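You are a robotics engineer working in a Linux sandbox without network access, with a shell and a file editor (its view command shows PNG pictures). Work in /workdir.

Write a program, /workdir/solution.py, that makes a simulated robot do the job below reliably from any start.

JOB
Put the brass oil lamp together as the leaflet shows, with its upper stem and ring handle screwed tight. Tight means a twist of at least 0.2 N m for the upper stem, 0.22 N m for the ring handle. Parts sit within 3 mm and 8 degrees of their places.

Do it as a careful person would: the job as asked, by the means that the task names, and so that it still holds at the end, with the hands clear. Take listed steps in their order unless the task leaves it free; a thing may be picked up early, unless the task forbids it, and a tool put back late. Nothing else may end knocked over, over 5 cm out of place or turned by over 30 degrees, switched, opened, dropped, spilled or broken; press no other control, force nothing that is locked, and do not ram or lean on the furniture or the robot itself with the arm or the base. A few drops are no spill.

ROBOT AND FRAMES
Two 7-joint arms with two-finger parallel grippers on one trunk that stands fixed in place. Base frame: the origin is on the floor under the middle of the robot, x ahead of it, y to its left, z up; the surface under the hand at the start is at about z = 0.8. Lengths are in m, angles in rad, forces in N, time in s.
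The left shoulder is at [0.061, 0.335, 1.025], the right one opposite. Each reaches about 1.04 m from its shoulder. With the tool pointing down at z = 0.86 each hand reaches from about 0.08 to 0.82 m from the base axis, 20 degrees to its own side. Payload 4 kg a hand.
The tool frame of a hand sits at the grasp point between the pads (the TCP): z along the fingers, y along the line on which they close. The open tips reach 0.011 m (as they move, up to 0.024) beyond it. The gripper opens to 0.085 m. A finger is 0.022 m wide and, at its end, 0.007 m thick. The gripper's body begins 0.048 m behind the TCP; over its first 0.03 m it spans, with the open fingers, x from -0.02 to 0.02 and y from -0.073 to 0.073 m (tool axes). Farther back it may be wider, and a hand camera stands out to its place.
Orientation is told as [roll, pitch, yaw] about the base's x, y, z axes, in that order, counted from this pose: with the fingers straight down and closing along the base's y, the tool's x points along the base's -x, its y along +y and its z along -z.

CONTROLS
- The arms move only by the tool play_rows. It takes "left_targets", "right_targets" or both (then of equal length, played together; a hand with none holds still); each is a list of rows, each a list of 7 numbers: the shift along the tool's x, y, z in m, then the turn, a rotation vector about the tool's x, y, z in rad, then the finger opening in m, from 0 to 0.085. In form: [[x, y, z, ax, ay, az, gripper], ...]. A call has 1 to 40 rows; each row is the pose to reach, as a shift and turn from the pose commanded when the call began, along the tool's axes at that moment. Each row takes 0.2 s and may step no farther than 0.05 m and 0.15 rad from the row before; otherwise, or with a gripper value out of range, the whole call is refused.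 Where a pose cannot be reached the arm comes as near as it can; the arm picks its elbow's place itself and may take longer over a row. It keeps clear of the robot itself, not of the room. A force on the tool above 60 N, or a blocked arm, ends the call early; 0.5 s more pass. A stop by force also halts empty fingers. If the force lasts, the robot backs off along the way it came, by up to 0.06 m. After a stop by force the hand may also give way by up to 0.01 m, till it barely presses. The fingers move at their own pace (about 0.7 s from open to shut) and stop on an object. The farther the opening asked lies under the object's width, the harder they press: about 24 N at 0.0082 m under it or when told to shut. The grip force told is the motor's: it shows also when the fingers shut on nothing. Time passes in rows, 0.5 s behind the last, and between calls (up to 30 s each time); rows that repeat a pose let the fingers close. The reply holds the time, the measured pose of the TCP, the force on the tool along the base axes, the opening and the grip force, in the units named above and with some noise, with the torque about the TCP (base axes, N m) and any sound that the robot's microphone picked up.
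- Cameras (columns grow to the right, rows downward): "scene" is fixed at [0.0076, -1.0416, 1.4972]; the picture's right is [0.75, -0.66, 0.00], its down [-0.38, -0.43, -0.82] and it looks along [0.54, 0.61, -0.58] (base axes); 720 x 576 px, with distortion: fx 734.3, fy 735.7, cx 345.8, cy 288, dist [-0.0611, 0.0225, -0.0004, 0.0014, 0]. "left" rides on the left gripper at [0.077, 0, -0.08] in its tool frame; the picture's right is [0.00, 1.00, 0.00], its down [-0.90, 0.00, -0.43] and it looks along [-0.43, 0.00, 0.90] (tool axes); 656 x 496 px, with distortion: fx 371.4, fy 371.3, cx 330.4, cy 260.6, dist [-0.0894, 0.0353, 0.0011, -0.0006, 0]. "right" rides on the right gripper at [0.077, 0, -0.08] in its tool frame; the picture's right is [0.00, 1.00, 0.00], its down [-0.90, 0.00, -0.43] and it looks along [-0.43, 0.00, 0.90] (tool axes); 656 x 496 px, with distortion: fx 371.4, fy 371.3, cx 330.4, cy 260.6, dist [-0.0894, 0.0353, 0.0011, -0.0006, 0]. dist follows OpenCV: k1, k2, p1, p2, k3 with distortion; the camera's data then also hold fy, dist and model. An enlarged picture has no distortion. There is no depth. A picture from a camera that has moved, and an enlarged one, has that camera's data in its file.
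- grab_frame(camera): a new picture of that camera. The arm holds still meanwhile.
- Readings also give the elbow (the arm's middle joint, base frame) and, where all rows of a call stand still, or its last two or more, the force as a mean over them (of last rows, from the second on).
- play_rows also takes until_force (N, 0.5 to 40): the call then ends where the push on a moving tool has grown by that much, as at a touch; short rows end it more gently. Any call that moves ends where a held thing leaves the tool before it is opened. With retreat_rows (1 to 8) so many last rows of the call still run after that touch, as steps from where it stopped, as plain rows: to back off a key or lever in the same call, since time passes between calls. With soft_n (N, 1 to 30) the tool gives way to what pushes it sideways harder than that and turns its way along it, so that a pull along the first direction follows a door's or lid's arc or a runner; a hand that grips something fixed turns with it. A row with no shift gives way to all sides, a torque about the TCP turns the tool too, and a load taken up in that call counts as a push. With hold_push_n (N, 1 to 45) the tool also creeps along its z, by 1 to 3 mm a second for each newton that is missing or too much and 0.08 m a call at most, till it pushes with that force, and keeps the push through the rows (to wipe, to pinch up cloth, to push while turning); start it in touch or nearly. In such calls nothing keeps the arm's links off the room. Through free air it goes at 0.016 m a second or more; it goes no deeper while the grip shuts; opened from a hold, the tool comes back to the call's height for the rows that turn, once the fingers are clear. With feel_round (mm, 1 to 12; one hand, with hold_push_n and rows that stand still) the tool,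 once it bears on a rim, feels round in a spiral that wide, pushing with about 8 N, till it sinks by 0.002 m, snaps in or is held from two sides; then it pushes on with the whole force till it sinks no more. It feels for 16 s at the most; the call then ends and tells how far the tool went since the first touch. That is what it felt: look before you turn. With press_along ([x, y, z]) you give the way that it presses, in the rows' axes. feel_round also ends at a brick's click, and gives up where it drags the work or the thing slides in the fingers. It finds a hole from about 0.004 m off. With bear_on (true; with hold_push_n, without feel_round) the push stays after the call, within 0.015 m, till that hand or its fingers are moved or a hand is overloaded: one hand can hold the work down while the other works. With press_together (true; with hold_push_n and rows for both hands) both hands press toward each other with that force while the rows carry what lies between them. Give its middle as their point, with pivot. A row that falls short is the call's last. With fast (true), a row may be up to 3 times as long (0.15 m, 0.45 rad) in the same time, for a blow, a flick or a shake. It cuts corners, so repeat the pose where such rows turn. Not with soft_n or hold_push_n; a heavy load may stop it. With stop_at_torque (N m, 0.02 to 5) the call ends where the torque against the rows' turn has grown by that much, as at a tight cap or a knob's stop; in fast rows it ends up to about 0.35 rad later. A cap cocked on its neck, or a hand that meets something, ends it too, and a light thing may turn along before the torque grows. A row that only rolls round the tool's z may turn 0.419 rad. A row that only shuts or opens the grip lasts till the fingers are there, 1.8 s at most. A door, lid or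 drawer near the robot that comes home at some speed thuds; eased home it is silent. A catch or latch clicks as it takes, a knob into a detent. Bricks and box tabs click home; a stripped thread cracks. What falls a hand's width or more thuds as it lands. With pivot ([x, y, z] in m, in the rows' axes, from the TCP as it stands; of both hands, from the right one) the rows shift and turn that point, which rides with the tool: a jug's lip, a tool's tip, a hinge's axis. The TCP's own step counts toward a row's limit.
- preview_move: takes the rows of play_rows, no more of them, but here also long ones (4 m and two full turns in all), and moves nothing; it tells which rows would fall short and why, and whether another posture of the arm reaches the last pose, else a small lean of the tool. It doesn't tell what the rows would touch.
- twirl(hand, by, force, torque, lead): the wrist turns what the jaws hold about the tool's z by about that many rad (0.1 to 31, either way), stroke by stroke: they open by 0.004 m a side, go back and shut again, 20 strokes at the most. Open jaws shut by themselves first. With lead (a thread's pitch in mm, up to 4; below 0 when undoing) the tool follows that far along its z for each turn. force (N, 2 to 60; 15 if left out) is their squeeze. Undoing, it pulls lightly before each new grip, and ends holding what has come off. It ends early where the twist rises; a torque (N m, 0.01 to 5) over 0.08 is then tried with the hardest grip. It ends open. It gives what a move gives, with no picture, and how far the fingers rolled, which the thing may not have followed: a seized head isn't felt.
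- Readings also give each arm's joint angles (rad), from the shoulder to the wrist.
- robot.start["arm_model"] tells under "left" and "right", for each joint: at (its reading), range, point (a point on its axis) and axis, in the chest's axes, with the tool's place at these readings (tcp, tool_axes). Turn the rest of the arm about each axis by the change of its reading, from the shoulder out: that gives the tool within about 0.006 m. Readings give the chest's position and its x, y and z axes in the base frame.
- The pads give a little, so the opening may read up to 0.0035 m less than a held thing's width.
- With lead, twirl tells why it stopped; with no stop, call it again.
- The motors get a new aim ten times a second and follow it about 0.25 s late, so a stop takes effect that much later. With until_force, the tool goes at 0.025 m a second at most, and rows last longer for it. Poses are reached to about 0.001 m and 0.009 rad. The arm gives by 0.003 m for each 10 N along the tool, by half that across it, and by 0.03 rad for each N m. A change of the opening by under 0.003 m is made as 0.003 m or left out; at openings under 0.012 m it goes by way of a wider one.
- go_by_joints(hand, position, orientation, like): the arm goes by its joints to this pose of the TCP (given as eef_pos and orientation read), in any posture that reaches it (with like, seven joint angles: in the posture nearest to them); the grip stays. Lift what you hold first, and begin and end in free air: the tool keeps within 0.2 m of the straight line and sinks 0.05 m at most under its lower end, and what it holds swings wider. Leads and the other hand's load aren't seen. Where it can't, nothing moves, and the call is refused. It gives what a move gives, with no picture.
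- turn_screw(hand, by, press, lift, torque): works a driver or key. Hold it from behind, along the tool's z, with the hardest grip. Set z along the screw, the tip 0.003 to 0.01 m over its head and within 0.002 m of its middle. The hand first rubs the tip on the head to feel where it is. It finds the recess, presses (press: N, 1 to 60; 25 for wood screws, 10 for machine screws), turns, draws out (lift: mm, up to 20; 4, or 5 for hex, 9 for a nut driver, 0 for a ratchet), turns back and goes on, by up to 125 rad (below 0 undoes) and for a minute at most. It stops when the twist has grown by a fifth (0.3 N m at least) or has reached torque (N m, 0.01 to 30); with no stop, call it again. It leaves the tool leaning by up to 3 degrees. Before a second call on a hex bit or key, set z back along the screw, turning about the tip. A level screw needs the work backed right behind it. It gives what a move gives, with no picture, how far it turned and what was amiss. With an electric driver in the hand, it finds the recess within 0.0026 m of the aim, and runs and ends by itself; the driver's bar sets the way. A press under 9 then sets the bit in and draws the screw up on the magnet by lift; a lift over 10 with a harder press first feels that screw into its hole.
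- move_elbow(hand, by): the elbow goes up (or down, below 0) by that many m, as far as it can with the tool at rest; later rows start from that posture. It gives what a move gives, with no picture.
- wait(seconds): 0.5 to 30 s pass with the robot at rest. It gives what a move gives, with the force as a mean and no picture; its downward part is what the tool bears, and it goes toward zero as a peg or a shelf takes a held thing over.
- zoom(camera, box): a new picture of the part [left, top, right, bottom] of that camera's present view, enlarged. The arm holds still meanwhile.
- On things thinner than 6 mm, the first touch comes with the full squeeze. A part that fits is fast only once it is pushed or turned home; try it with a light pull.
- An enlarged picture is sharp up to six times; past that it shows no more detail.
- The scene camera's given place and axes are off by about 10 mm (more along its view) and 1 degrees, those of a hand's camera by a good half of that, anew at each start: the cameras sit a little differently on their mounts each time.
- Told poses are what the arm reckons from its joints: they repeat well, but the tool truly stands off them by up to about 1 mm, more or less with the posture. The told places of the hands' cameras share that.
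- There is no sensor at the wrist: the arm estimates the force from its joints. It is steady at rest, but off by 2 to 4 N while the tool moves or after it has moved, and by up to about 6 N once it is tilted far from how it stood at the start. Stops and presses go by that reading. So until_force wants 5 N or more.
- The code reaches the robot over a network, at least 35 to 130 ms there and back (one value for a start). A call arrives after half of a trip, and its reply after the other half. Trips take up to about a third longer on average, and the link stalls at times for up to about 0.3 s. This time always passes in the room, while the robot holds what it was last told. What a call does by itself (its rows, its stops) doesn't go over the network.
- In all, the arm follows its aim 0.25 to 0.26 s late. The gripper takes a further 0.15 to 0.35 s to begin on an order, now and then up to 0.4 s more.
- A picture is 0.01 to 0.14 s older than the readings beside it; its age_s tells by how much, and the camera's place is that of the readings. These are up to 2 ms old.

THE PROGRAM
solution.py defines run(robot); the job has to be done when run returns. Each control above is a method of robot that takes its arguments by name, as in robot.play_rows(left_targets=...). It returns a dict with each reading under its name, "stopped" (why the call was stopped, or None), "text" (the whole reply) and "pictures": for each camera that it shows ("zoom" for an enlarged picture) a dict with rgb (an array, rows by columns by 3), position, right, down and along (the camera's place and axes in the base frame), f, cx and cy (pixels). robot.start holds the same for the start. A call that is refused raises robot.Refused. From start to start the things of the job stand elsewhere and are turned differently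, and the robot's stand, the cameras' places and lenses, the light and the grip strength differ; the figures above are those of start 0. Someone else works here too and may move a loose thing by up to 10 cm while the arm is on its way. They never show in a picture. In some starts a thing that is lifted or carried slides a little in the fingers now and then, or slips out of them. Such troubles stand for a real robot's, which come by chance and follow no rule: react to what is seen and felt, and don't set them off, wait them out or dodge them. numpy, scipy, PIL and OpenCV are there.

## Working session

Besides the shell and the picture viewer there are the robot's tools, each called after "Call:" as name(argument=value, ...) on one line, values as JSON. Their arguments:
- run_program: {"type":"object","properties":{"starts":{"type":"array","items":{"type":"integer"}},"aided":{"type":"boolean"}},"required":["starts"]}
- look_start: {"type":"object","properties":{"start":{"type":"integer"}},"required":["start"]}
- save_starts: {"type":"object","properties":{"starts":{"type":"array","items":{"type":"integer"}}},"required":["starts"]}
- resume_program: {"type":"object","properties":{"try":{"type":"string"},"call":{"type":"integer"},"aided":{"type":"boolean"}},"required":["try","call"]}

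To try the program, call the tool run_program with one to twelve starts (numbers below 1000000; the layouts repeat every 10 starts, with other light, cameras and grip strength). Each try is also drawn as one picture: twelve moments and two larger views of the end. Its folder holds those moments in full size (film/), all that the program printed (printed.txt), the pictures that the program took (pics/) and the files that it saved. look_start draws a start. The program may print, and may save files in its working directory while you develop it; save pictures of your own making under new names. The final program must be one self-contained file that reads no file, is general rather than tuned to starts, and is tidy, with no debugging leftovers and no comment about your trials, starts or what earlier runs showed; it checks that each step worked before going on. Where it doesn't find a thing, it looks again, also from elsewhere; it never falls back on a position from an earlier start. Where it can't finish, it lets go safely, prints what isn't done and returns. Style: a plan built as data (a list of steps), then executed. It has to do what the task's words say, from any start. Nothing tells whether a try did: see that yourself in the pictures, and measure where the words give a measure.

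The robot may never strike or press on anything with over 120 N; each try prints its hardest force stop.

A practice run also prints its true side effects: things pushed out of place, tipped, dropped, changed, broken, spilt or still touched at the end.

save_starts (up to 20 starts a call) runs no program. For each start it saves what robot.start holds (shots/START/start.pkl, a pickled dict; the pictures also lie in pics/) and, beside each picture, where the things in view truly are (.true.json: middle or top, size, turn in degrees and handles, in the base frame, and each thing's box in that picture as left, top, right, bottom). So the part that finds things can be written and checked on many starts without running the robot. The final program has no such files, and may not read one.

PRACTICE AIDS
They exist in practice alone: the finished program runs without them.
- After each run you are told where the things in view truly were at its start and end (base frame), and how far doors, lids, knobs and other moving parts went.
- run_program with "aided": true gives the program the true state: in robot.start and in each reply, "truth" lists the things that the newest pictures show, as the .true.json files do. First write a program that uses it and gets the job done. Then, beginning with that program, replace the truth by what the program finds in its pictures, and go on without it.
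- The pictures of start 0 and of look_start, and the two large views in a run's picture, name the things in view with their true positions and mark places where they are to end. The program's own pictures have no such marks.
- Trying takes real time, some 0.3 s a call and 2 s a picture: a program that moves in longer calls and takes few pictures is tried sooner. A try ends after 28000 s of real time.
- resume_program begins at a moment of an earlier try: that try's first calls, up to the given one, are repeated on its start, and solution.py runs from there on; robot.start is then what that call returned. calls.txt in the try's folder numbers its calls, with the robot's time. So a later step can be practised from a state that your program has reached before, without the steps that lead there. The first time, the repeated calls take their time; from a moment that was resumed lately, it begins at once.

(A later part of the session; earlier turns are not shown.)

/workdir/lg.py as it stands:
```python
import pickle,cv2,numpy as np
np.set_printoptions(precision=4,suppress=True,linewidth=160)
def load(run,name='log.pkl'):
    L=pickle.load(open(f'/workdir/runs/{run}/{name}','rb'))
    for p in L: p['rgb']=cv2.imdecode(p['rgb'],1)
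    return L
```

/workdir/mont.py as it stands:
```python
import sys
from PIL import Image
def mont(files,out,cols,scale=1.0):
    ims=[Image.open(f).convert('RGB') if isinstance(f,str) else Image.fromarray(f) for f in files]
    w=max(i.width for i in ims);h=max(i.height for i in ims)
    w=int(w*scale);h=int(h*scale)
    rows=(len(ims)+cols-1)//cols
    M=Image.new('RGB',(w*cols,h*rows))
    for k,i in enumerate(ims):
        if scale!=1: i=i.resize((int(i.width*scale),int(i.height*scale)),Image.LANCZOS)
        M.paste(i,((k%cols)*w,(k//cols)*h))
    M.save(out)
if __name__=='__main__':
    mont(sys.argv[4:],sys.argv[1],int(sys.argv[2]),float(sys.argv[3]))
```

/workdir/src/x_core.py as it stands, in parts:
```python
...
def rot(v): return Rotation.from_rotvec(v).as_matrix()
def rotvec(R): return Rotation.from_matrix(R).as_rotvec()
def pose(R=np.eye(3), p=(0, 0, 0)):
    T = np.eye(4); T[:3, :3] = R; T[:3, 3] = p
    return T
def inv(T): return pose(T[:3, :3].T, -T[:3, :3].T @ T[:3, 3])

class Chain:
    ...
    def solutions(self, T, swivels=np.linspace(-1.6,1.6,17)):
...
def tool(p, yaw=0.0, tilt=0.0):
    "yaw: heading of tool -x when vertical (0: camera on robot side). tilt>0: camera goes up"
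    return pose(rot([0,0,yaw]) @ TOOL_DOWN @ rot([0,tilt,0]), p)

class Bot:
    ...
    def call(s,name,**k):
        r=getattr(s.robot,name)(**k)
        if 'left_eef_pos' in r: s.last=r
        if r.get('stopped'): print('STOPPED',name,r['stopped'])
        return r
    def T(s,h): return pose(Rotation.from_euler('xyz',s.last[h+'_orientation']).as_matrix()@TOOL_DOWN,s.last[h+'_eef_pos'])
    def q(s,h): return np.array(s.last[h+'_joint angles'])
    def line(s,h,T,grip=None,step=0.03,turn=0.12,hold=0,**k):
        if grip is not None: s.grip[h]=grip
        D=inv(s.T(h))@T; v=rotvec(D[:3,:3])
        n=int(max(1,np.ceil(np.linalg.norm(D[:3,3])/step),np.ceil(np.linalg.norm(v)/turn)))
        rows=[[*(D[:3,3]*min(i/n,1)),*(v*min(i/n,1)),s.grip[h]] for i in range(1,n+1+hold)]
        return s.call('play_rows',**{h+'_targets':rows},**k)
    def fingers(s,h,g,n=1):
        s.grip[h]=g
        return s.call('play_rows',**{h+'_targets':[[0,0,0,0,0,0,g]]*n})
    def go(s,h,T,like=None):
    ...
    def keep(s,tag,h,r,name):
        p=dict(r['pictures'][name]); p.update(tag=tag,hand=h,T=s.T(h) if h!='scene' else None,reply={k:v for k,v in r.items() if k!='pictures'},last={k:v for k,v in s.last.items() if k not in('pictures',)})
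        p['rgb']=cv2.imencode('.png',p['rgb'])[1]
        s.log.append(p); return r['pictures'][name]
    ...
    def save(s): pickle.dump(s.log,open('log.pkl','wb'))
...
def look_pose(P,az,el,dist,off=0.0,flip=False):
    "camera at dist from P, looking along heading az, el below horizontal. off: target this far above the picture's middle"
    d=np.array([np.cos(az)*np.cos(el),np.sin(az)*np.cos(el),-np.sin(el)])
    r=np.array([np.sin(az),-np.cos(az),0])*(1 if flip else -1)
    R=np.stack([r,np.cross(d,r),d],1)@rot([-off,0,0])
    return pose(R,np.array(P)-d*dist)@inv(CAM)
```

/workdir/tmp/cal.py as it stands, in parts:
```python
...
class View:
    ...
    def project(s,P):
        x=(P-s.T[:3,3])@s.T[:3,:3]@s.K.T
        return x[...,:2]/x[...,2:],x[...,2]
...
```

```bash
cd /workdir; cat > tmp/e1.py <<'EOF'
def run(robot):
    b=Bot(robot); d=np.radians
    try:
      b.go('left',tool([.5,.2,1.10],np.pi,0))
      P=np.array([.5,.2,1.17])
      b.go('right',tool([.5,-.2,1.15],np.pi,d(25)))
      b.go('right',look_pose(P,d(90),d(3),.36,flip=True))
      for yaw,g in ((np.pi,.03),(np.pi/2,.03),(np.pi/2,.085),(3*np.pi/2,.016)):
        b.fingers('left',g)
        b.go('left',tool([.5,.2,1.08],yaw,0)); b.call('wait',seconds=0.5)
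        b.keep('grip%g'%g,'right',b.call('zoom',camera='right',box=[150,80,510,400]),'zoom'); b.log[-1]['other']=b.T('left')
      for ax in (0,1,2):
        out=[];p0=np.array(b.last['left_eef_pos'])
        for dx in [.0004]*8+[-.0004]*8:
          r=[0,0,0,0,0,0,.016]; r[ax]=dx
          b.call('play_rows',left_targets=[r]); out.append(round(float((b.last['left_eef_pos']-p0)@b.T('left')[:3,ax]*1000),1))
        print(ax,out)
    finally: b.save()
EOF
cat src/x_core.py tmp/e1.py > solution.py
```

```text
(no output)
```

Call:
run_program(starts=[0], aided=true)

```text
start 0: the program crashed; ended at 20 s after 3 calls; force stops 0; side effects: none; picture: runs/007_start0/film.png
truly, at the start (base frame, m): lamp foot middle [0.65, -0.06, 0.886], turned -90.0 degrees; baluster middle [0.509, 0.169, 0.833], turned -5.0 degrees; drip pan middle [0.675, 0.24, 0.822], turned -90.0 degrees; brass bead middle [0.478, 0.046, 0.814], turned -65.0 degrees; oil font middle [0.66, 0.11, 0.834], turned -45.0 degrees; wick holder middle [0.52, 0.27, 0.822], turned -90.0 degrees; wick holder middle [0.52, 0.22, 0.822], turned -90.0 degrees; wick holder middle [0.57, 0.27, 0.822], turned -90.0 degrees; wick holder middle [0.57, 0.22, 0.822], turned -90.0 degrees; font lid middle [0.535, -0.095, 0.81], turned -62.0 degrees; shade bar middle [0.53, -0.261, 0.822], turned 30.0 degrees; fluted collar middle [0.646, -0.362, 0.82], turned 92.0 degrees; lamp shade middle [0.7, -0.22, 0.85], turned 0.0 degrees; lamp shade middle [0.7, -0.295, 0.85], turned 0.0 degrees; upper stem middle [0.708, -0.39, 0.826], turned 56.0 degrees; ring handle middle [0.565, -0.351, 0.822], turned -12.0 degrees
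truly, at the end (base frame, m): lamp foot middle [0.65, -0.06, 0.886], turned -90.0 degrees; baluster middle [0.509, 0.169, 0.833], turned -5.0 degrees; drip pan middle [0.675, 0.24, 0.822], turned -90.0 degrees; brass bead middle [0.478, 0.046, 0.814], turned -65.0 degrees; oil font middle [0.66, 0.11, 0.834], turned -45.0 degrees; wick holder middle [0.52, 0.27, 0.822], turned -90.0 degrees; wick holder middle [0.52, 0.22, 0.822], turned -90.0 degrees; wick holder middle [0.57, 0.27, 0.822], turned -90.0 degrees; wick holder middle [0.57, 0.22, 0.822], turned -90.0 degrees; font lid middle [0.535, -0.095, 0.81], turned -62.0 degrees; shade bar middle [0.53, -0.261, 0.822], turned 30.0 degrees; fluted collar middle [0.646, -0.362, 0.82], turned 92.0 degrees; lamp shade middle [0.7, -0.22, 0.85], turned 0.0 degrees; lamp shade middle [0.7, -0.295, 0.85], turned 0.0 degrees; upper stem middle [0.708, -0.39, 0.826], turned 56.0 degrees; ring handle middle [0.565, -0.351, 0.822], turned -12.0 degrees
Traceback (most recent call last):
  File "solution.py", line 128, in run
    b.go('right',look_pose(P,d(90),d(3),.36,flip=True))
    ~~~~^^^^^^^^^^^^^^^^^^^^^^^^^^^^^^^^^^^^^^^^^^^^^^^
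  File "solution.py", line 97, in go
    r=s.call('go_by_joints',hand=h,position=T[:3,3].tolist(),orientation=Rotation.from_matrix(T[:3,:3]@TOOL_DOWN).as_euler('xyz').tolist(),like=q.tolist())
  File "solution.py", line 76, in call
    r=getattr(s.robot,name)(**k)
Refused: it found no way there; nothing moved
```

```bash
cd /workdir; python3 - <<'EOF'
s=open('tmp/e1.py').read()
s=s.replace("      b.go('right',look_pose(P,d(90),d(3),.36,flip=True))","""      T=look_pose(P,d(80),d(3),.36,flip=True); T=look_pose(P,d(80),d(12),.36,flip=True)
      print(b.q('right'),b.last['right_elbow'],T[:3,3]); print(np.round(b.chain['right'].solutions(T),2)[::3])
      D=inv(b.T('right'))@T; v=rotvec(D[:3,:3])
      print(robot.preview_move(right_targets=[[*D[:3,3],*v,.085]]))
      T0=b.T('right')
      for k in (1,2,3,4):
        b.line('right',T0@pose(rot(v*k/4),D[:3,3]*k/4)); print(b.q('right'),b.last['right_elbow'],b.last['time'])""")
open('tmp/e1.py','w').write(s)
EOF
cat src/x_core.py tmp/e1.py > solution.py
```

```text
(no output)
```

Call:
run_program(starts=[0], aided=true)

```text
start 0: the program ran to its end; ended at 93 s after 71 calls; force stops 0; side effects: none; picture: runs/008_start0/film.png
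truly, at the start (base frame, m): lamp foot middle [0.65, -0.06, 0.886], turned -90.0 degrees; baluster middle [0.509, 0.169, 0.833], turned -5.0 degrees; drip pan middle [0.675, 0.24, 0.822], turned -90.0 degrees; brass bead middle [0.478, 0.046, 0.814], turned -65.0 degrees; oil font middle [0.66, 0.11, 0.834], turned -45.0 degrees; wick holder middle [0.52, 0.27, 0.822], turned -90.0 degrees; wick holder middle [0.52, 0.22, 0.822], turned -90.0 degrees; wick holder middle [0.57, 0.27, 0.822], turned -90.0 degrees; wick holder middle [0.57, 0.22, 0.822], turned -90.0 degrees; font lid middle [0.535, -0.095, 0.81], turned -62.0 degrees; shade bar middle [0.53, -0.261, 0.822], turned 30.0 degrees; fluted collar middle [0.646, -0.362, 0.82], turned 92.0 degrees; lamp shade middle [0.7, -0.22, 0.85], turned 0.0 degrees; lamp shade middle [0.7, -0.295, 0.85], turned 0.0 degrees; upper stem middle [0.708, -0.39, 0.826], turned 56.0 degrees; ring handle middle [0.565, -0.351, 0.822], turned -12.0 degrees
truly, at the end (base frame, m): lamp foot middle [0.65, -0.06, 0.886], turned -90.0 degrees; baluster middle [0.509, 0.169, 0.833], turned -5.0 degrees; drip pan middle [0.675, 0.24, 0.822], turned -90.0 degrees; brass bead middle [0.478, 0.046, 0.814], turned -65.0 degrees; oil font middle [0.66, 0.11, 0.834], turned -45.0 degrees; wick holder middle [0.52, 0.27, 0.822], turned -90.0 degrees; wick holder middle [0.52, 0.22, 0.822], turned -90.0 degrees; wick holder middle [0.57, 0.27, 0.822], turned -90.0 degrees; wick holder middle [0.57, 0.22, 0.822], turned -90.0 degrees; font lid middle [0.535, -0.095, 0.81], turned -62.0 degrees; shade bar middle [0.53, -0.261, 0.822], turned 30.0 degrees; lamp shade middle [0.7, -0.22, 0.85], turned 0.0 degrees; lamp shade middle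 [0.7, -0.295, 0.85], turned 0.0 degrees; oil lamp lower board middle [0.615, 0.17, 0.807], turned -90.0 degrees; coffee pot middle [0.59, 0.48, 0.9], turned -40.0 degrees; ripe tomato middle [0.797, 0.08, 0.824], turned -150.0 degrees
[0.11, 0.11, 0.016], 'yaw': -90.0, 'tilt': 0, 'foot_top_z': [0.814, 0.83]}, {'name': 'brass bead', 'centre': [0.478, 0.046, 0.814], 'size': [0.028, 0.026, 0.018], 'yaw': -65.0, 'tilt': 56, 'foot_top_z': [0.795, 0.832]}, {'name': 'oil font', 'centre': [0.66, 0.11, 0.834], 'size': [0.134, 0.134, 0.04], 'yaw': -45.0, 'tilt': 0, 'foot_top_z': [0.814, 0.854]}, {'name': 'wick holder', 'centre': [0.52, 0.27, 0.822], 'size': [0.016, 0.016, 0.036], 'yaw': -90.0, 'tilt': 0, 'foot_top_z': [0.804, 0.84]}, {'name': 'wick holder', 'centre': [0.52, 0.22, 0.822], 'size': [0.016, 0.016, 0.036], 'yaw': -90.0, 'tilt': 0, 'foot_top_z': [0.804, 0.84]}, {'name': 'wick holder', 'centre': [0.57, 0.27, 0.822], 'size': [0.016, 0.016, 0.036], 'yaw': -90.0, 'tilt': 0, 'foot_top_z': [0.804, 0.84]}, {'name': 'wick holder', 'centre': [0.57, 0.22, 0.822], 'size': [0.016, 0.016, 0.036], 'yaw': -90.0, 'tilt': 0, 'foot_top_z': [0.804, 0.84]}, {'name': 'font lid', 'centre': [0.535, -0.095, 0.81], 'size': [0.054, 0.054, 0.02], 'yaw': -62.0, 'tilt': 0, 'foot_top_z': [0.8, 0.82]}, {'name': 'shade bar', 'centre': [0.53, -0.261, 0.822], 'size': [0.127, 0.025, 0.016], 'yaw': 30.0, 'tilt': 0, 'foot_top_z': [0.814, 0.83]}, {'name': 'fluted collar', 'centre': [0.646, -0.362, 0.82], 'size': [0.028, 0.028, 0.012], 'yaw': 92.0, 'tilt': 0, 'foot_top_z': [0.814, 0.826]}, {'name': 'lamp shade', 'centre': [0.7, -0.22, 0.85], 'size': [0.004, 0.054, 0.073], 'yaw': 0.0, 'tilt': 0, 'foot_top_z': [0.814, 0.887]}, {'name': 'lamp shade', 'centre': [0.7, -0.295, 0.85], 'size': [0.004, 0.054, 0.073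], 'yaw': 0.0, 'tilt': 0, 'foot_top_z': [0.814, 0.887]}, {'name': 'upper stem', 'centre': [0.708, -0.39, 0.826], 'size': [0.027, 0.027, 0.076], 'yaw': 56.0, 'tilt': 92, 'foot_top_z': [0.806, 0.846]}, {'name': 'ring handle', 'centre': [0.565, -0.351, 0.822], 'size': [0.041, 0.023, 0.055], 'yaw': -12.0, 'tilt': 101, 'foot_top_z': [0.805, 0.839]}], 'pictures': {}}
[-1.372  0.396 -2.049  1.88   0.606  0.719 -0.634] [0.0771, -0.487, 1.415] 21.1
[-1.365  0.634 -2.007  2.143  0.801  0.209 -0.518] [0.096, -0.572, 1.3671] 22.6
[-1.143  0.871 -1.714  2.262  1.03  -0.258 -0.284] [0.1801, -0.6239, 1.3009] 24.0
[-0.867  1.342 -1.663  2.145  1.689 -0.302 -0.374] [0.3148, -0.6491, 1.126] 25.9
0 [0.1, 0.0, 1.7, 1.6, 1.6, 3.1, 3.0, 3.0, 3.0, 3.0, 2.0, 2.4, 0.9, 1.0, 1.1, 0.1]
1 [1.4, 1.4, 1.4, 2.1, 3.0, 2.9, 2.9, 4.2, 3.5, 2.9, 2.8, 2.9, 1.8, 1.9, 0.3, 0.4]
2 [0.0, 1.2, 1.1, 1.1, 2.0, 1.9, 3.1, 3.1, 3.1, 3.1, 1.6, 1.7, 0.9, 1.0, 1.0, 0.0]
```

```bash
cd /workdir; head -c 1500 runs/008_start0/printed.txt | head -20 | cut -c1-400; python3 - <<'EOF'
import sys; sys.path[:0]=['/workdir','/workdir/src','/workdir/tmp']
from cal import *
from mont import mont
L=load('008_start0');out=[]
for p in L:
    v=View(p); v.T=v.told@pose(rot(np.array([-2.,6.3,3.2])/1000),np.array([-0.5,3.4,1.7])/1000)
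    im=v.rgb.copy(); im=(255*(im/255.)**0.6).astype(np.uint8); O=p['other']
    ax=0 if abs(O[1,0])<.5 else 1
    for a in np.arange(-.1,.121,.02):
        P=np.zeros((2,3));P[:,ax]=a;P[:,2]=(-.2,.03);uv=v.project(P@O[:3,:3].T+O[:3,3])[0].astype(int);cv2.line(im,uv[0],uv[1],(0,255,0) if abs(a)>.001 else (255,0,0),1)
    for z in np.arange(-.2,.03,.02):
        P=np.zeros((2,3));P[:,ax]=(-.1,.12);P[:,2]=z;uv=v.project(P@O[:3,:3].T+O[:3,3])[0].astype(int);cv2.line(im,uv[0],uv[1],(0,255,0) if abs(z)>.001 else (255,0,0),1)
    out.append(im)
mont(out,'tmp/a.png',2,1)
L=load('006_start0')
mont([(255*(p['rgb']/255.)**0.6).astype(np.uint8) for p in L if p['tag'].startswith('f')],'tmp/b.png',4,0.6)
EOF
```

```text
[-0.703  0.25  -1.382  1.541  0.532  1.22  -0.728] [0.1281, -0.4009, 1.434] [ 0.45565095 -0.05151593  1.18888274]
[[ 0.24  0.52  0.4   2.17 -1.84  1.91  2.61]
 [-2.9  -0.52 -2.75  2.17  1.3  -1.91 -0.53]
 [-0.35  0.52 -0.4   2.17 -1.74  1.53  2.7 ]
 [ 2.8  -0.52  2.75  2.17  1.4  -1.53 -0.44]
 [ 2.56 -0.6   2.41  2.17 -1.7   1.34  2.73]
 [-0.73  0.71 -0.99  2.17  1.47 -1.15 -0.39]
 [-0.83  0.84 -1.2   2.17 -1.63  0.95  2.77]
 [ 2.31 -0.84  1.95  2.17  1.51 -0.95 -0.37]
 [ 2.26 -0.98  1.78  2.17 -1.6   0.76  2.78]
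 [-0.9   1.12 -1.51  2.17  1.59 -0.56 -0.36]
 [-0.9   1.27 -1.65  2.17 -1.49  0.37  2.76]
 [ 2.24 -1.27  1.49  2.17  1.65 -0.37 -0.38]
 [ 2.26 -1.41  1.36  2.17 -1.34  0.17  2.65]]
{'stopped': None, 'text': 'every row is in reach', 'every row is in reach': '', 'truth': [{'name': 'lamp foot', 'centre': [0.65, -0.06, 0.886], 'size': [0.13, 0.13, 0.172], 'yaw': -90.0, 'tilt': 0, 'foot_top_z': [0.8, 0.972]}, {'name': 'baluster', 'centre': [0.509, 0.169, 0.833], 'size': [0.033, 0.033, 0.038], 'yaw': -5.0, 'tilt': 0, 'foot_top_z': [0.814, 0.852]}, {'name': 'drip pan', 'centre': [0
```

View /workdir/tmp/a.png

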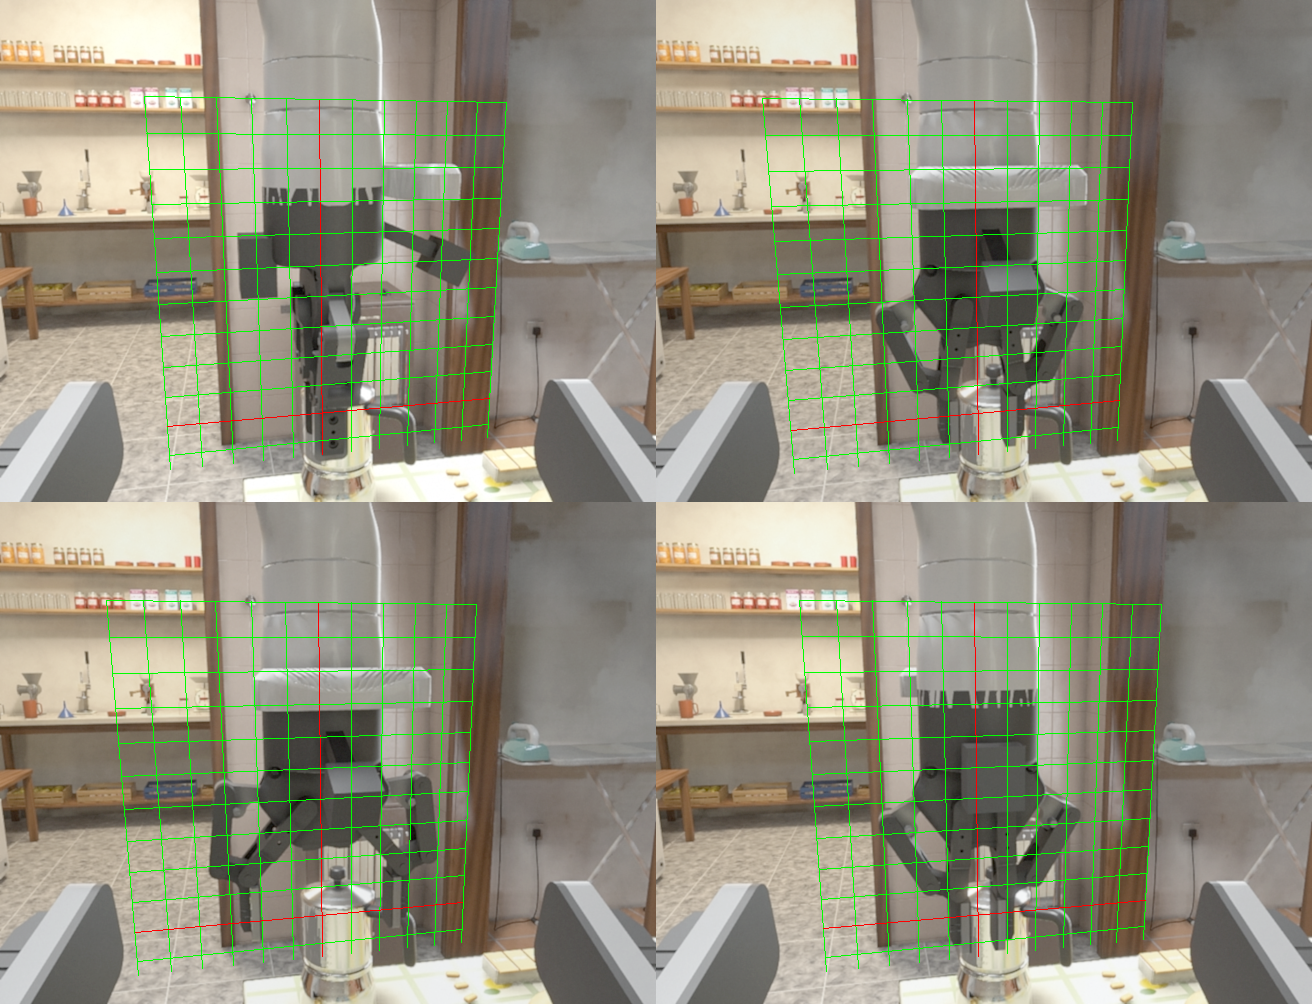

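View /workdir/tmp/b.png

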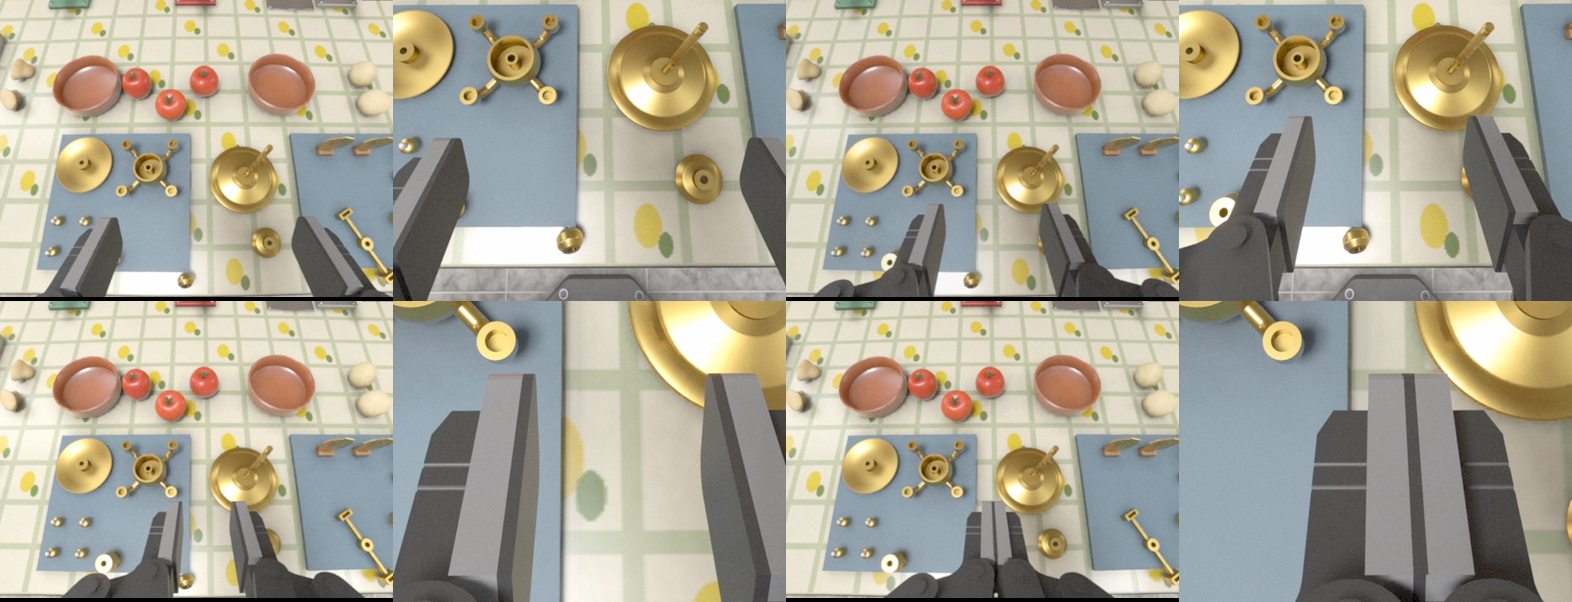

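```bash
cd /workdir
cat > src/a_math.py <<'EOF'
"""Puts the brass oil lamp together as its leaflet shows."""
import itertools
from dataclasses import dataclass, field

import cv2
import numpy as np
from scipy import ndimage
from scipy.spatial import cKDTree
from scipy.spatial.transform import Rotation

cv2.setNumThreads(1)

MM = 0.001
DEG = np.pi / 180
EX, EY, UP = np.eye(3)
HANDS = ("left", "right")
SIDE = {"left": 1, "right": -1}


# ---------------------------------------------------------------- poses

def unit(v):
    v = np.asarray(v, float)
    return v / np.maximum(np.linalg.norm(v, axis=-1, keepdims=True), 1e-12)


def rot(vector):
    return Rotation.from_rotvec(vector).as_matrix()


def rotvec(R):
    return Rotation.from_matrix(R).as_rotvec()


def pose(R=np.eye(3), p=(0.0, 0.0, 0.0)):
    """A 4 x 4 pose, or a stack of them."""
    R, p = np.asarray(R), np.asarray(p)
    T = np.zeros(np.broadcast_shapes(R.shape[:-2], p.shape[:-1]) + (4, 4))
    T[..., :3, :3], T[..., :3, 3], T[..., 3, 3] = R, p, 1
    return T


def inv(T):
    R = np.swapaxes(T[..., :3, :3], -1, -2)
    return pose(R, -(R @ T[..., :3, 3:])[..., 0])


def apply(T, points):
    return np.asarray(points) @ T[:3, :3].T + T[:3, 3]


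def shifted(T, by):
    return pose(T[..., :3, :3], T[..., :3, 3] + by)


def spin(angle):
    """A turn about z."""
    return pose(rot(np.multiply.outer(angle, UP)))


def swing(a, b):
    """The shortest rotation that takes direction a to direction b."""
    axis = np.cross(a, b)
    if np.linalg.norm(axis) < 1e-9:
        axis = np.cross(a, (0.6, 0.8, 0.0))
    return rot(unit(axis) * angle_between(a, b))


def angle_between(a, b):
    return np.arccos(np.clip((unit(a) * unit(b)).sum(-1), -1, 1))


def wrap(angle, period=2 * np.pi):
    return (angle + period / 2) % period - period / 2


def heading(T):
    """How far a roughly upright pose is turned about the vertical."""
    return np.arctan2(T[1, 0] - T[0, 1], T[0, 0] + T[1, 1])


def thin_out(points, cell):
    """One point for each cell of a grid."""
    key = np.floor(points / cell).astype(np.int64) @ np.array([1 << 40, 1 << 20, 1])
    return points[np.unique(key, return_index=True)[1]]

EOF
cat > src/b_shapes.py <<'EOF'

# ---------------------------------------------------------------- shapes

def lathe(profile, sides=32, T=np.eye(4), flutes=(0, 0.0)):
    """Rings of vertices for a closed (radius, height) profile given in mm, counterclockwise."""
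    r, z = np.array(profile, float).T[:, :, None] * MM
    a = np.arange(sides) * 2 * np.pi / sides
    r = r * (1 - flutes[1] * np.abs(np.sin(flutes[0] * a / 2)))
    return apply(T, np.stack([r * np.cos(a), r * np.sin(a), z + 0 * a], -1))


def prism(outline, low, high, T=np.eye(4), hole=None):
    """Rings of vertices for a counterclockwise outline in mm, drawn up from low to high."""
    outline = np.array(outline, float)
    hole = np.tile(outline.mean(0), (len(outline), 1)) if hole is None else np.array(hole, float)
    rings = [np.c_[ring, np.full(len(ring), z)]
             for ring, z in ((hole, low), (outline, low), (outline, high), (hole, high))]
    return apply(T, np.array(rings) * MM)


def oblong(half_x, half_y, x=0.0, y=0.0):
    return [(x + a * half_x, y + b * half_y) for a, b in ((1, -1), (1, 1), (-1, 1), (-1, -1))]


def tube(a, b, radius):
    """A round bar between two points given in mm."""
    length = np.linalg.norm(np.subtract(b, a))
    T = pose(swing(UP, np.subtract(b, a)), np.array(a) * MM)
    return lathe([(0, 0), (radius, 0), (radius, length), (0, length)], 12, T)


class Shape:
    """A solid made of lofts: its faces, points along its edges and points over its surface."""

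    def __init__(self, *lofts):
        faces, normals, edges = [], [], []
        for V in lofts:
            ahead, above = np.roll(V, -1, 1), np.roll(V, -1, 0)
            quads = np.stack([V, ahead, np.roll(ahead, -1, 0), above], 2)
            N = np.cross(quads[:, :, 2] - V, above - ahead)
            real = np.linalg.norm(N, axis=-1) > 1e-10
            N = unit(N)
            faces.append(quads[real])
            normals.append(N[real])
            for end, axis in ((ahead, 0), (above, 1)):
                keep = real & np.roll(real, 1, axis) & (np.linalg.norm(end - V, axis=-1) > 1e-6)
                edges.append(np.stack([V, end, N, np.roll(N, 1, axis)], 2)[keep])
        self.faces, self.normals = np.concatenate(faces), np.concatenate(normals)
        self.vertices = thin_out(self.faces.reshape(-1, 3), 0.2 * MM)
        self.low, self.high = self.vertices.min(0), self.vertices.max(0)
        self.middle = (self.low + self.high) / 2
        self.radius = np.linalg.norm(self.vertices - self.middle, axis=1).max()
        self._sample_edges(np.concatenate(edges))
        self._clouds = {}

    def _sample_edges(self, edges):
        a, b = edges[:, 0], edges[:, 1]
        length = np.linalg.norm(b - a, axis=1)
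        count = np.ceil(length / np.clip(self.radius / 20, 1 * MM, 2.5 * MM)).astype(int)
        k = np.repeat(np.arange(len(a)), count)
        along = (np.arange(len(k)) - np.repeat(np.cumsum(count) - count, count) + 0.5) / count[k]
        self.edge_at = a[k] + (b - a)[k] * along[:, None]
        self.edge_along, self.edge_length = unit(b - a)[k], (length / count)[k]
        self.edge_normals = edges[k, 2:]
        self.edge_sharp = angle_between(edges[k, 2], edges[k, 3]) > 50 * DEG

    def cloud(self, cell):
        """Points over the surface, about one cell apart."""
        if cell not in self._clouds:
            sides = np.linalg.norm(self.faces - np.roll(self.faces, -1, 1), axis=2)
            counts = np.ceil(np.maximum(sides[:, :2], sides[:, 2:]) / cell * 1.3).astype(int) + 1
            points = []
            for n, m in np.unique(counts, axis=0):
                u, v = (g.ravel() for g in np.meshgrid(np.linspace(0, 1, n), np.linspace(0, 1, m)))
                mix = np.stack([(1 - u) * (1 - v), u * (1 - v), u * v, (1 - u) * v], 1)
                points.append((mix @ self.faces[(counts == (n, m)).all(1)]).reshape(-1, 3))
            self._clouds[cell] = thin_out(np.concatenate(points), cell)
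        return self._clouds[cell]

EOF
cat > src/d_view.py <<'EOF'

# ---------------------------------------------------------------- pictures

def ramp(x, zero, one):
    return np.clip((x - zero) / (one - zero), 0, 1)


class View:
    """One picture without distortion, with the place of its camera."""

    def __init__(self, picture, hand, mount, gap):
        self.hand, self.gap = hand, gap
        self.K = np.array([[picture["f"], 0, picture["cx"]],
                           [0, picture.get("fy", picture["f"]), picture["cy"]], [0, 0, 1]])
        self.rgb = np.ascontiguousarray(picture["rgb"])
        if "dist" in picture:
            self.rgb = cv2.undistort(self.rgb, self.K, np.array(picture["dist"]))
        axes = np.stack([picture["right"], picture["down"], picture["along"]], 1)
        self.told = pose(rot(rotvec(axes)), picture["position"])
        self.T = self.told @ mount
        self.size = np.array(self.rgb.shape[1::-1])
        self._layers = None

    @property
    def eye(self):
        return self.T[:3, 3]

    @property
    def tool(self):
        return self.T @ inv(CAMERA)

    def project(self, points):
        x = (points - self.eye) @ (self.T[:3, :3] @ self.K.T)
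        return x[..., :2] / np.maximum(x[..., 2:], 1e-3), x[..., 2]

    def rays(self, uv):
        """Directions in the camera's axes, of depth one."""
        return np.concatenate([uv, np.ones(uv.shape[:-1] + (1,))], -1) @ np.linalg.inv(self.K).T

    def inside(self, uv, border=2):
        return ((uv >= border) & (uv < self.size - border)).all(-1)

    def onto_plane(self, image, origin, cell, shape):
        """An image of this view as it falls on a level grid; rows run along x, columns along y."""
        grid = np.array([[0, cell, origin[0]], [cell, 0, origin[1]], [0, 0, origin[2]], [0, 0, 1]])
        return cv2.warpPerspective(image, self.K @ inv(self.T)[:3] @ grid, shape[::-1],
                                   flags=cv2.INTER_LINEAR | cv2.WARP_INVERSE_MAP)

    @property
    def layers(self):
        """Lightness, two hues and how much like brass each pixel looks."""
        if self._layers is None:
            r, g, b = np.moveaxis(np.log(cv2.GaussianBlur(self.rgb.astype(np.float32), (0, 0), 0.8) + 12), 2, 0)
            warm, yellow = r - g, g - b
            brass = ramp(yellow + 0.6 * warm, 0.3, 0.6) * ramp(warm, -0.2, -0.08)
            self._layers = np.dstack([g, warm, yellow, brass]).astype(np.float32)
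        return self._layers

EOF
cat > src/e_fit.py <<'EOF'

# ---------------------------------------------------------------- fitting shapes to pictures

def first_hit(view, uv, bodies):
    """The depth at which the rays through these pixels first meet a (shape, pose) of the list."""
    depth = np.full(len(uv), np.inf)
    if not len(uv):
        return depth
    rays, low, high = view.rays(uv), uv.min(0), uv.max(0)
    for shape, T in bodies:
        C = inv(view.T) @ T
        x = apply(C, shape.middle)
        if x[2] > 2 * shape.radius:
            centre, reach = (view.K @ x)[:2] / x[2], 1.6 * view.K[0, 0] * shape.radius / (x[2] - shape.radius)
            if (centre + reach < low).any() or (centre - reach > high).any():
                continue
        normals = shape.normals @ C[:3, :3].T
        offset = (normals * apply(C, shape.faces[:, 0])).sum(1)
        faces = apply(C, shape.faces[offset < 0].reshape(-1, 3)).reshape(-1, 4, 3)
        normals, offset = normals[offset < 0], offset[offset < 0]
        walls = np.cross(faces, np.roll(faces, -1, 1)).astype(np.float32)
        flat = rays.astype(np.float32)
        within = flat @ walls[:, 0].T <= 0
        for k in (1, 2, 3):
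            within &= flat @ walls[:, k].T <= 0
        ray, face = np.nonzero(within)
        np.minimum.at(depth, ray, offset[face] / np.minimum((rays[ray] * normals[face]).sum(1), -1e-9))
    return depth


def visible_edges(view, shape, T, others, most=260):
    """Points on the outline and sharp edges of a shape that a view shows.

    Gives their places, outward directions in the picture, the lengths they stand for and
    whether each lies on the outline against the background.
    """
    sight = unit(shape.edge_at - apply(inv(T), view.eye))
    facing = (shape.edge_normals * sight[:, None]).sum(2)
    contour = facing[:, 0] * facing[:, 1] < 0
    k = np.nonzero(contour | (shape.edge_sharp & (facing.max(1) < 0)))[0]
    k = k[view.inside(view.project(apply(T, shape.edge_at[k]))[0], 4)]
    share = max(1.0, len(k) / (2 * most))
    k = k[(np.arange(int(len(k) / share)) * share).astype(int)]
    at = apply(T, shape.edge_at[k])
    across = np.cross(shape.edge_along[k], sight[k])
    length = shape.edge_length[k] * np.linalg.norm(across, axis=1) * share
    across = unit(across) * np.where((across * shape.edge_normals[k].sum(1)).sum(1) < 0, -1, 1)[:, None]
    uv, depth = view.project(at)
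    tangent = unit(view.project(at + MM * shape.edge_along[k] @ T[:3, :3].T)[0] - uv)
    normal = tangent[:, ::-1] * (1, -1)
    normal *= np.where((normal * (view.project(at + MM * across @ T[:3, :3].T)[0] - uv)).sum(1) < 0, -1, 1)[:, None]
    pixel = (view.K[0, 0] / depth)[:, None]
    own = first_hit(view, uv + normal * pixel * 0.15 * MM, [(shape, T)])
    keep = own > depth - 0.8 * MM
    outline = contour[k] & np.isinf(own)
    if others and keep.any():
        beside = np.concatenate([(uv + normal * pixel * side * MM)[keep] for side in (-0.7, 0.7)])
        keep[keep] = first_hit(view, beside, others).reshape(2, -1).min(0) > depth[keep] - 1 * MM
    return at[keep], normal[keep], length[keep], outline[keep]


def find_edges(view, at, normal, outline, reach):
    """How far along its normal (m) the picture shows each edge point, and how clearly."""
    uv, depth = view.project(at)
    pixel = view.K[0, 0] / depth
    step = np.maximum(reach * pixel / 12, 0.5)
    index = np.arange(-16, 17)
    line = uv[:, None] + normal[:, None] * (step[:, None] * index)[..., None]
    aside = (normal[:, ::-1] * (1, -1) * np.clip(0.3 * MM * pixel, 0.7, 2.5)[:, None])[:, None]
    profile = sum(cv2.remap(view.layers, (line + side * aside).astype(np.float32), None, cv2.INTER_LINEAR,
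                            borderMode=cv2.BORDER_REPLICATE) for side in (-1, 0, 1)) / 3
    wide = (step < 0.8)[:, None, None]
    slope = np.where(wide, profile[:, 6:-2] - profile[:, 2:-6], profile[:, 5:-3] - profile[:, 3:-5])
    contrast = np.sqrt((slope[..., :3] ** 2) @ np.float32([1, 3, 3]))
    total = np.cumsum(profile[..., 3], 1) - profile[..., 3] / 2
    drop = (2 * total[:, 4:-4] - total[:, :-8] - total[:, 8:]) / 4
    strength = contrast / (contrast + 0.35) * np.where(outline[:, None], 0.45 + 0.9 * np.maximum(drop, -0.3), 0.6)
    offset = index[4:-4] * (step / pixel)[:, None]
    best = (strength * np.exp(-0.5 * (offset / reach) ** 2))[:, 1:-1].argmax(1) + 1
    rows = np.arange(len(at))
    for _ in range(2):
        best = np.clip(best + contrast[rows[:, None], best[:, None] + (-1, 0, 1)].argmax(1) - 1, 1, 23)
    a, b, c = (contrast[rows, best + d] for d in (-1, 0, 1))
    fine = np.clip((a - c) / np.minimum(2 * (a - 2 * b + c), -1e-6), -0.5, 0.5)
    return offset[rows, best] + fine * step / pixel, strength[rows, best]


def fit(shape, T, views, others=(), reaches=(4, 2.5, 1.5, 0.8), slack=(10 * MM,) * 3 + (0.5,) * 3, frame=None):
    """Moves a shape till its edges lie on those in the views.

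    slack: how far it is likely to be off, along and about the axes of frame.
    Gives the pose and the share of its edges that the pictures bear out.
    """
    F = pose(p=apply(T, shape.middle)) if frame is None else frame
    start, state, support = T, np.zeros(6), 0.0
    prior = 1 / np.array(slack) ** 2
    for reach in reaches:
        rows, gaps, weights, lengths, sizes = [], [], [], [], []
        for view in views:
            at, normal, length, outline = visible_edges(view, shape, T, [*others, *fingers_in(view)])
            if len(at) < 3:
                continue
            gap, strength = find_edges(view, at, normal, outline, reach * MM)
            uv, depth = view.project(at)
            push = np.c_[normal, -(normal * view.rays(uv)[:, :2]).sum(1)] @ view.T[:3, :3].T @ F[:3, :3]
            rows.append(np.c_[push, np.cross(apply(inv(F), at) - state[:3], push)])
            gaps.append(gap)
            weights.append(strength)
            lengths.append(length * np.where(outline, 1.0, 0.6))
            sizes.append(depth / view.K[0, 0])
        if not rows:
            return start, 0.0
        J, gap, strength, length, size = map(np.concatenate, (rows, gaps, weights, lengths, sizes))
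        sharp = np.maximum(0.15 * MM, 0.45 * size)
        move = np.zeros(6)
        for tolerance in (0.6, 0.4, 0.25, 0.2, 0.2):
            scale = np.maximum(sharp, tolerance * reach * MM)
            w = np.maximum(strength, 0) * length / (3 * MM) / (scale ** 2 + (gap - J @ move) ** 2) ** 2 * scale ** 2
            move = np.linalg.solve(J.T @ (J * w[:, None]) + np.diag(prior), J.T @ (w * gap) - prior * state)
        state = np.r_[state[:3] + move[:3], rotvec(rot(move[3:]) @ rot(state[3:]))]
        T = F @ pose(rot(state[3:]), state[:3]) @ inv(F) @ start
        close = np.exp(-0.5 * ((gap - J @ move) / (2 * sharp)) ** 2)
        support = (close * ramp(strength, 0.05, 0.25) * length).sum() / max(length.sum(), 1e-9)
    return T, support

EOF
cat > dev.py <<'EOF'
"""dev helpers: loads src modules into one namespace"""
import glob,os,sys,pickle,time,json
sys.path.insert(0,'/workdir')
for _f in sorted(glob.glob('/workdir/src/[a-w]_*.py')):
    exec(compile(open(_f).read(),_f,'exec'),globals())
from mont import mont
from lg import load
def overlay(v,bodies,others=(),crop=None,up=1,gamma=0.75,flip=False,col=None):
    im=(255*(v.rgb/255.)**gamma).astype(np.uint8)
    if up!=1: im=cv2.resize(im,None,fx=up,fy=up,interpolation=cv2.INTER_CUBIC)
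    allp=[]
    for i,(s,T) in enumerate(bodies):
        at,n,l,o=visible_edges(v,s,T,[*others,*[b for j,b in enumerate(bodies) if j!=i],*fingers_in(v)],most=3000)
        uv=(v.project(at)[0]+.5)*up-.5; allp.append(uv)
        for p,k,nn in zip(uv,o,n):
            t=np.array([nn[1],-nn[0]])*1.5
            cv2.line(im,tuple(((p-t)*16).astype(int).tolist()),tuple(((p+t)*16).astype(int).tolist()),col or ((255,0,255) if k else (0,255,255)),1,cv2.LINE_AA,4)
    if crop is not None and len(np.concatenate(allp)):
        P=np.concatenate(allp);a=np.maximum(P.min(0)-crop,0).astype(int);b=(P.max(0)+crop).astype(int);im=im[a[1]:b[1],a[0]:b[0]]
    return np.ascontiguousarray(im[::-1,::-1] if flip else im)
EOF
cat > src/c_parts.py <<'EOF'

CAMERA = pose(rot(rotvec(np.array([[0, -0.9026, -0.4305], [1, 0, 0], [0, -0.4305, 0.9026]]))), (0.077, 0.0, -0.081))
def fingers_in(view): return []
EOF
python3 - <<'EOF'
from dev import *
L=load('004_start0')
mont([p['rgb'] for p in L if p['tag'] in ('upper stem top','oil font top','lamp foot top','lamp shade top','drip pan top')]+[p['rgb'][::-1,::-1].copy() for p in L if p['tag']=='rod'],'tmp/a.png',3,0.8)
EOF
```

```text
(no output)
```

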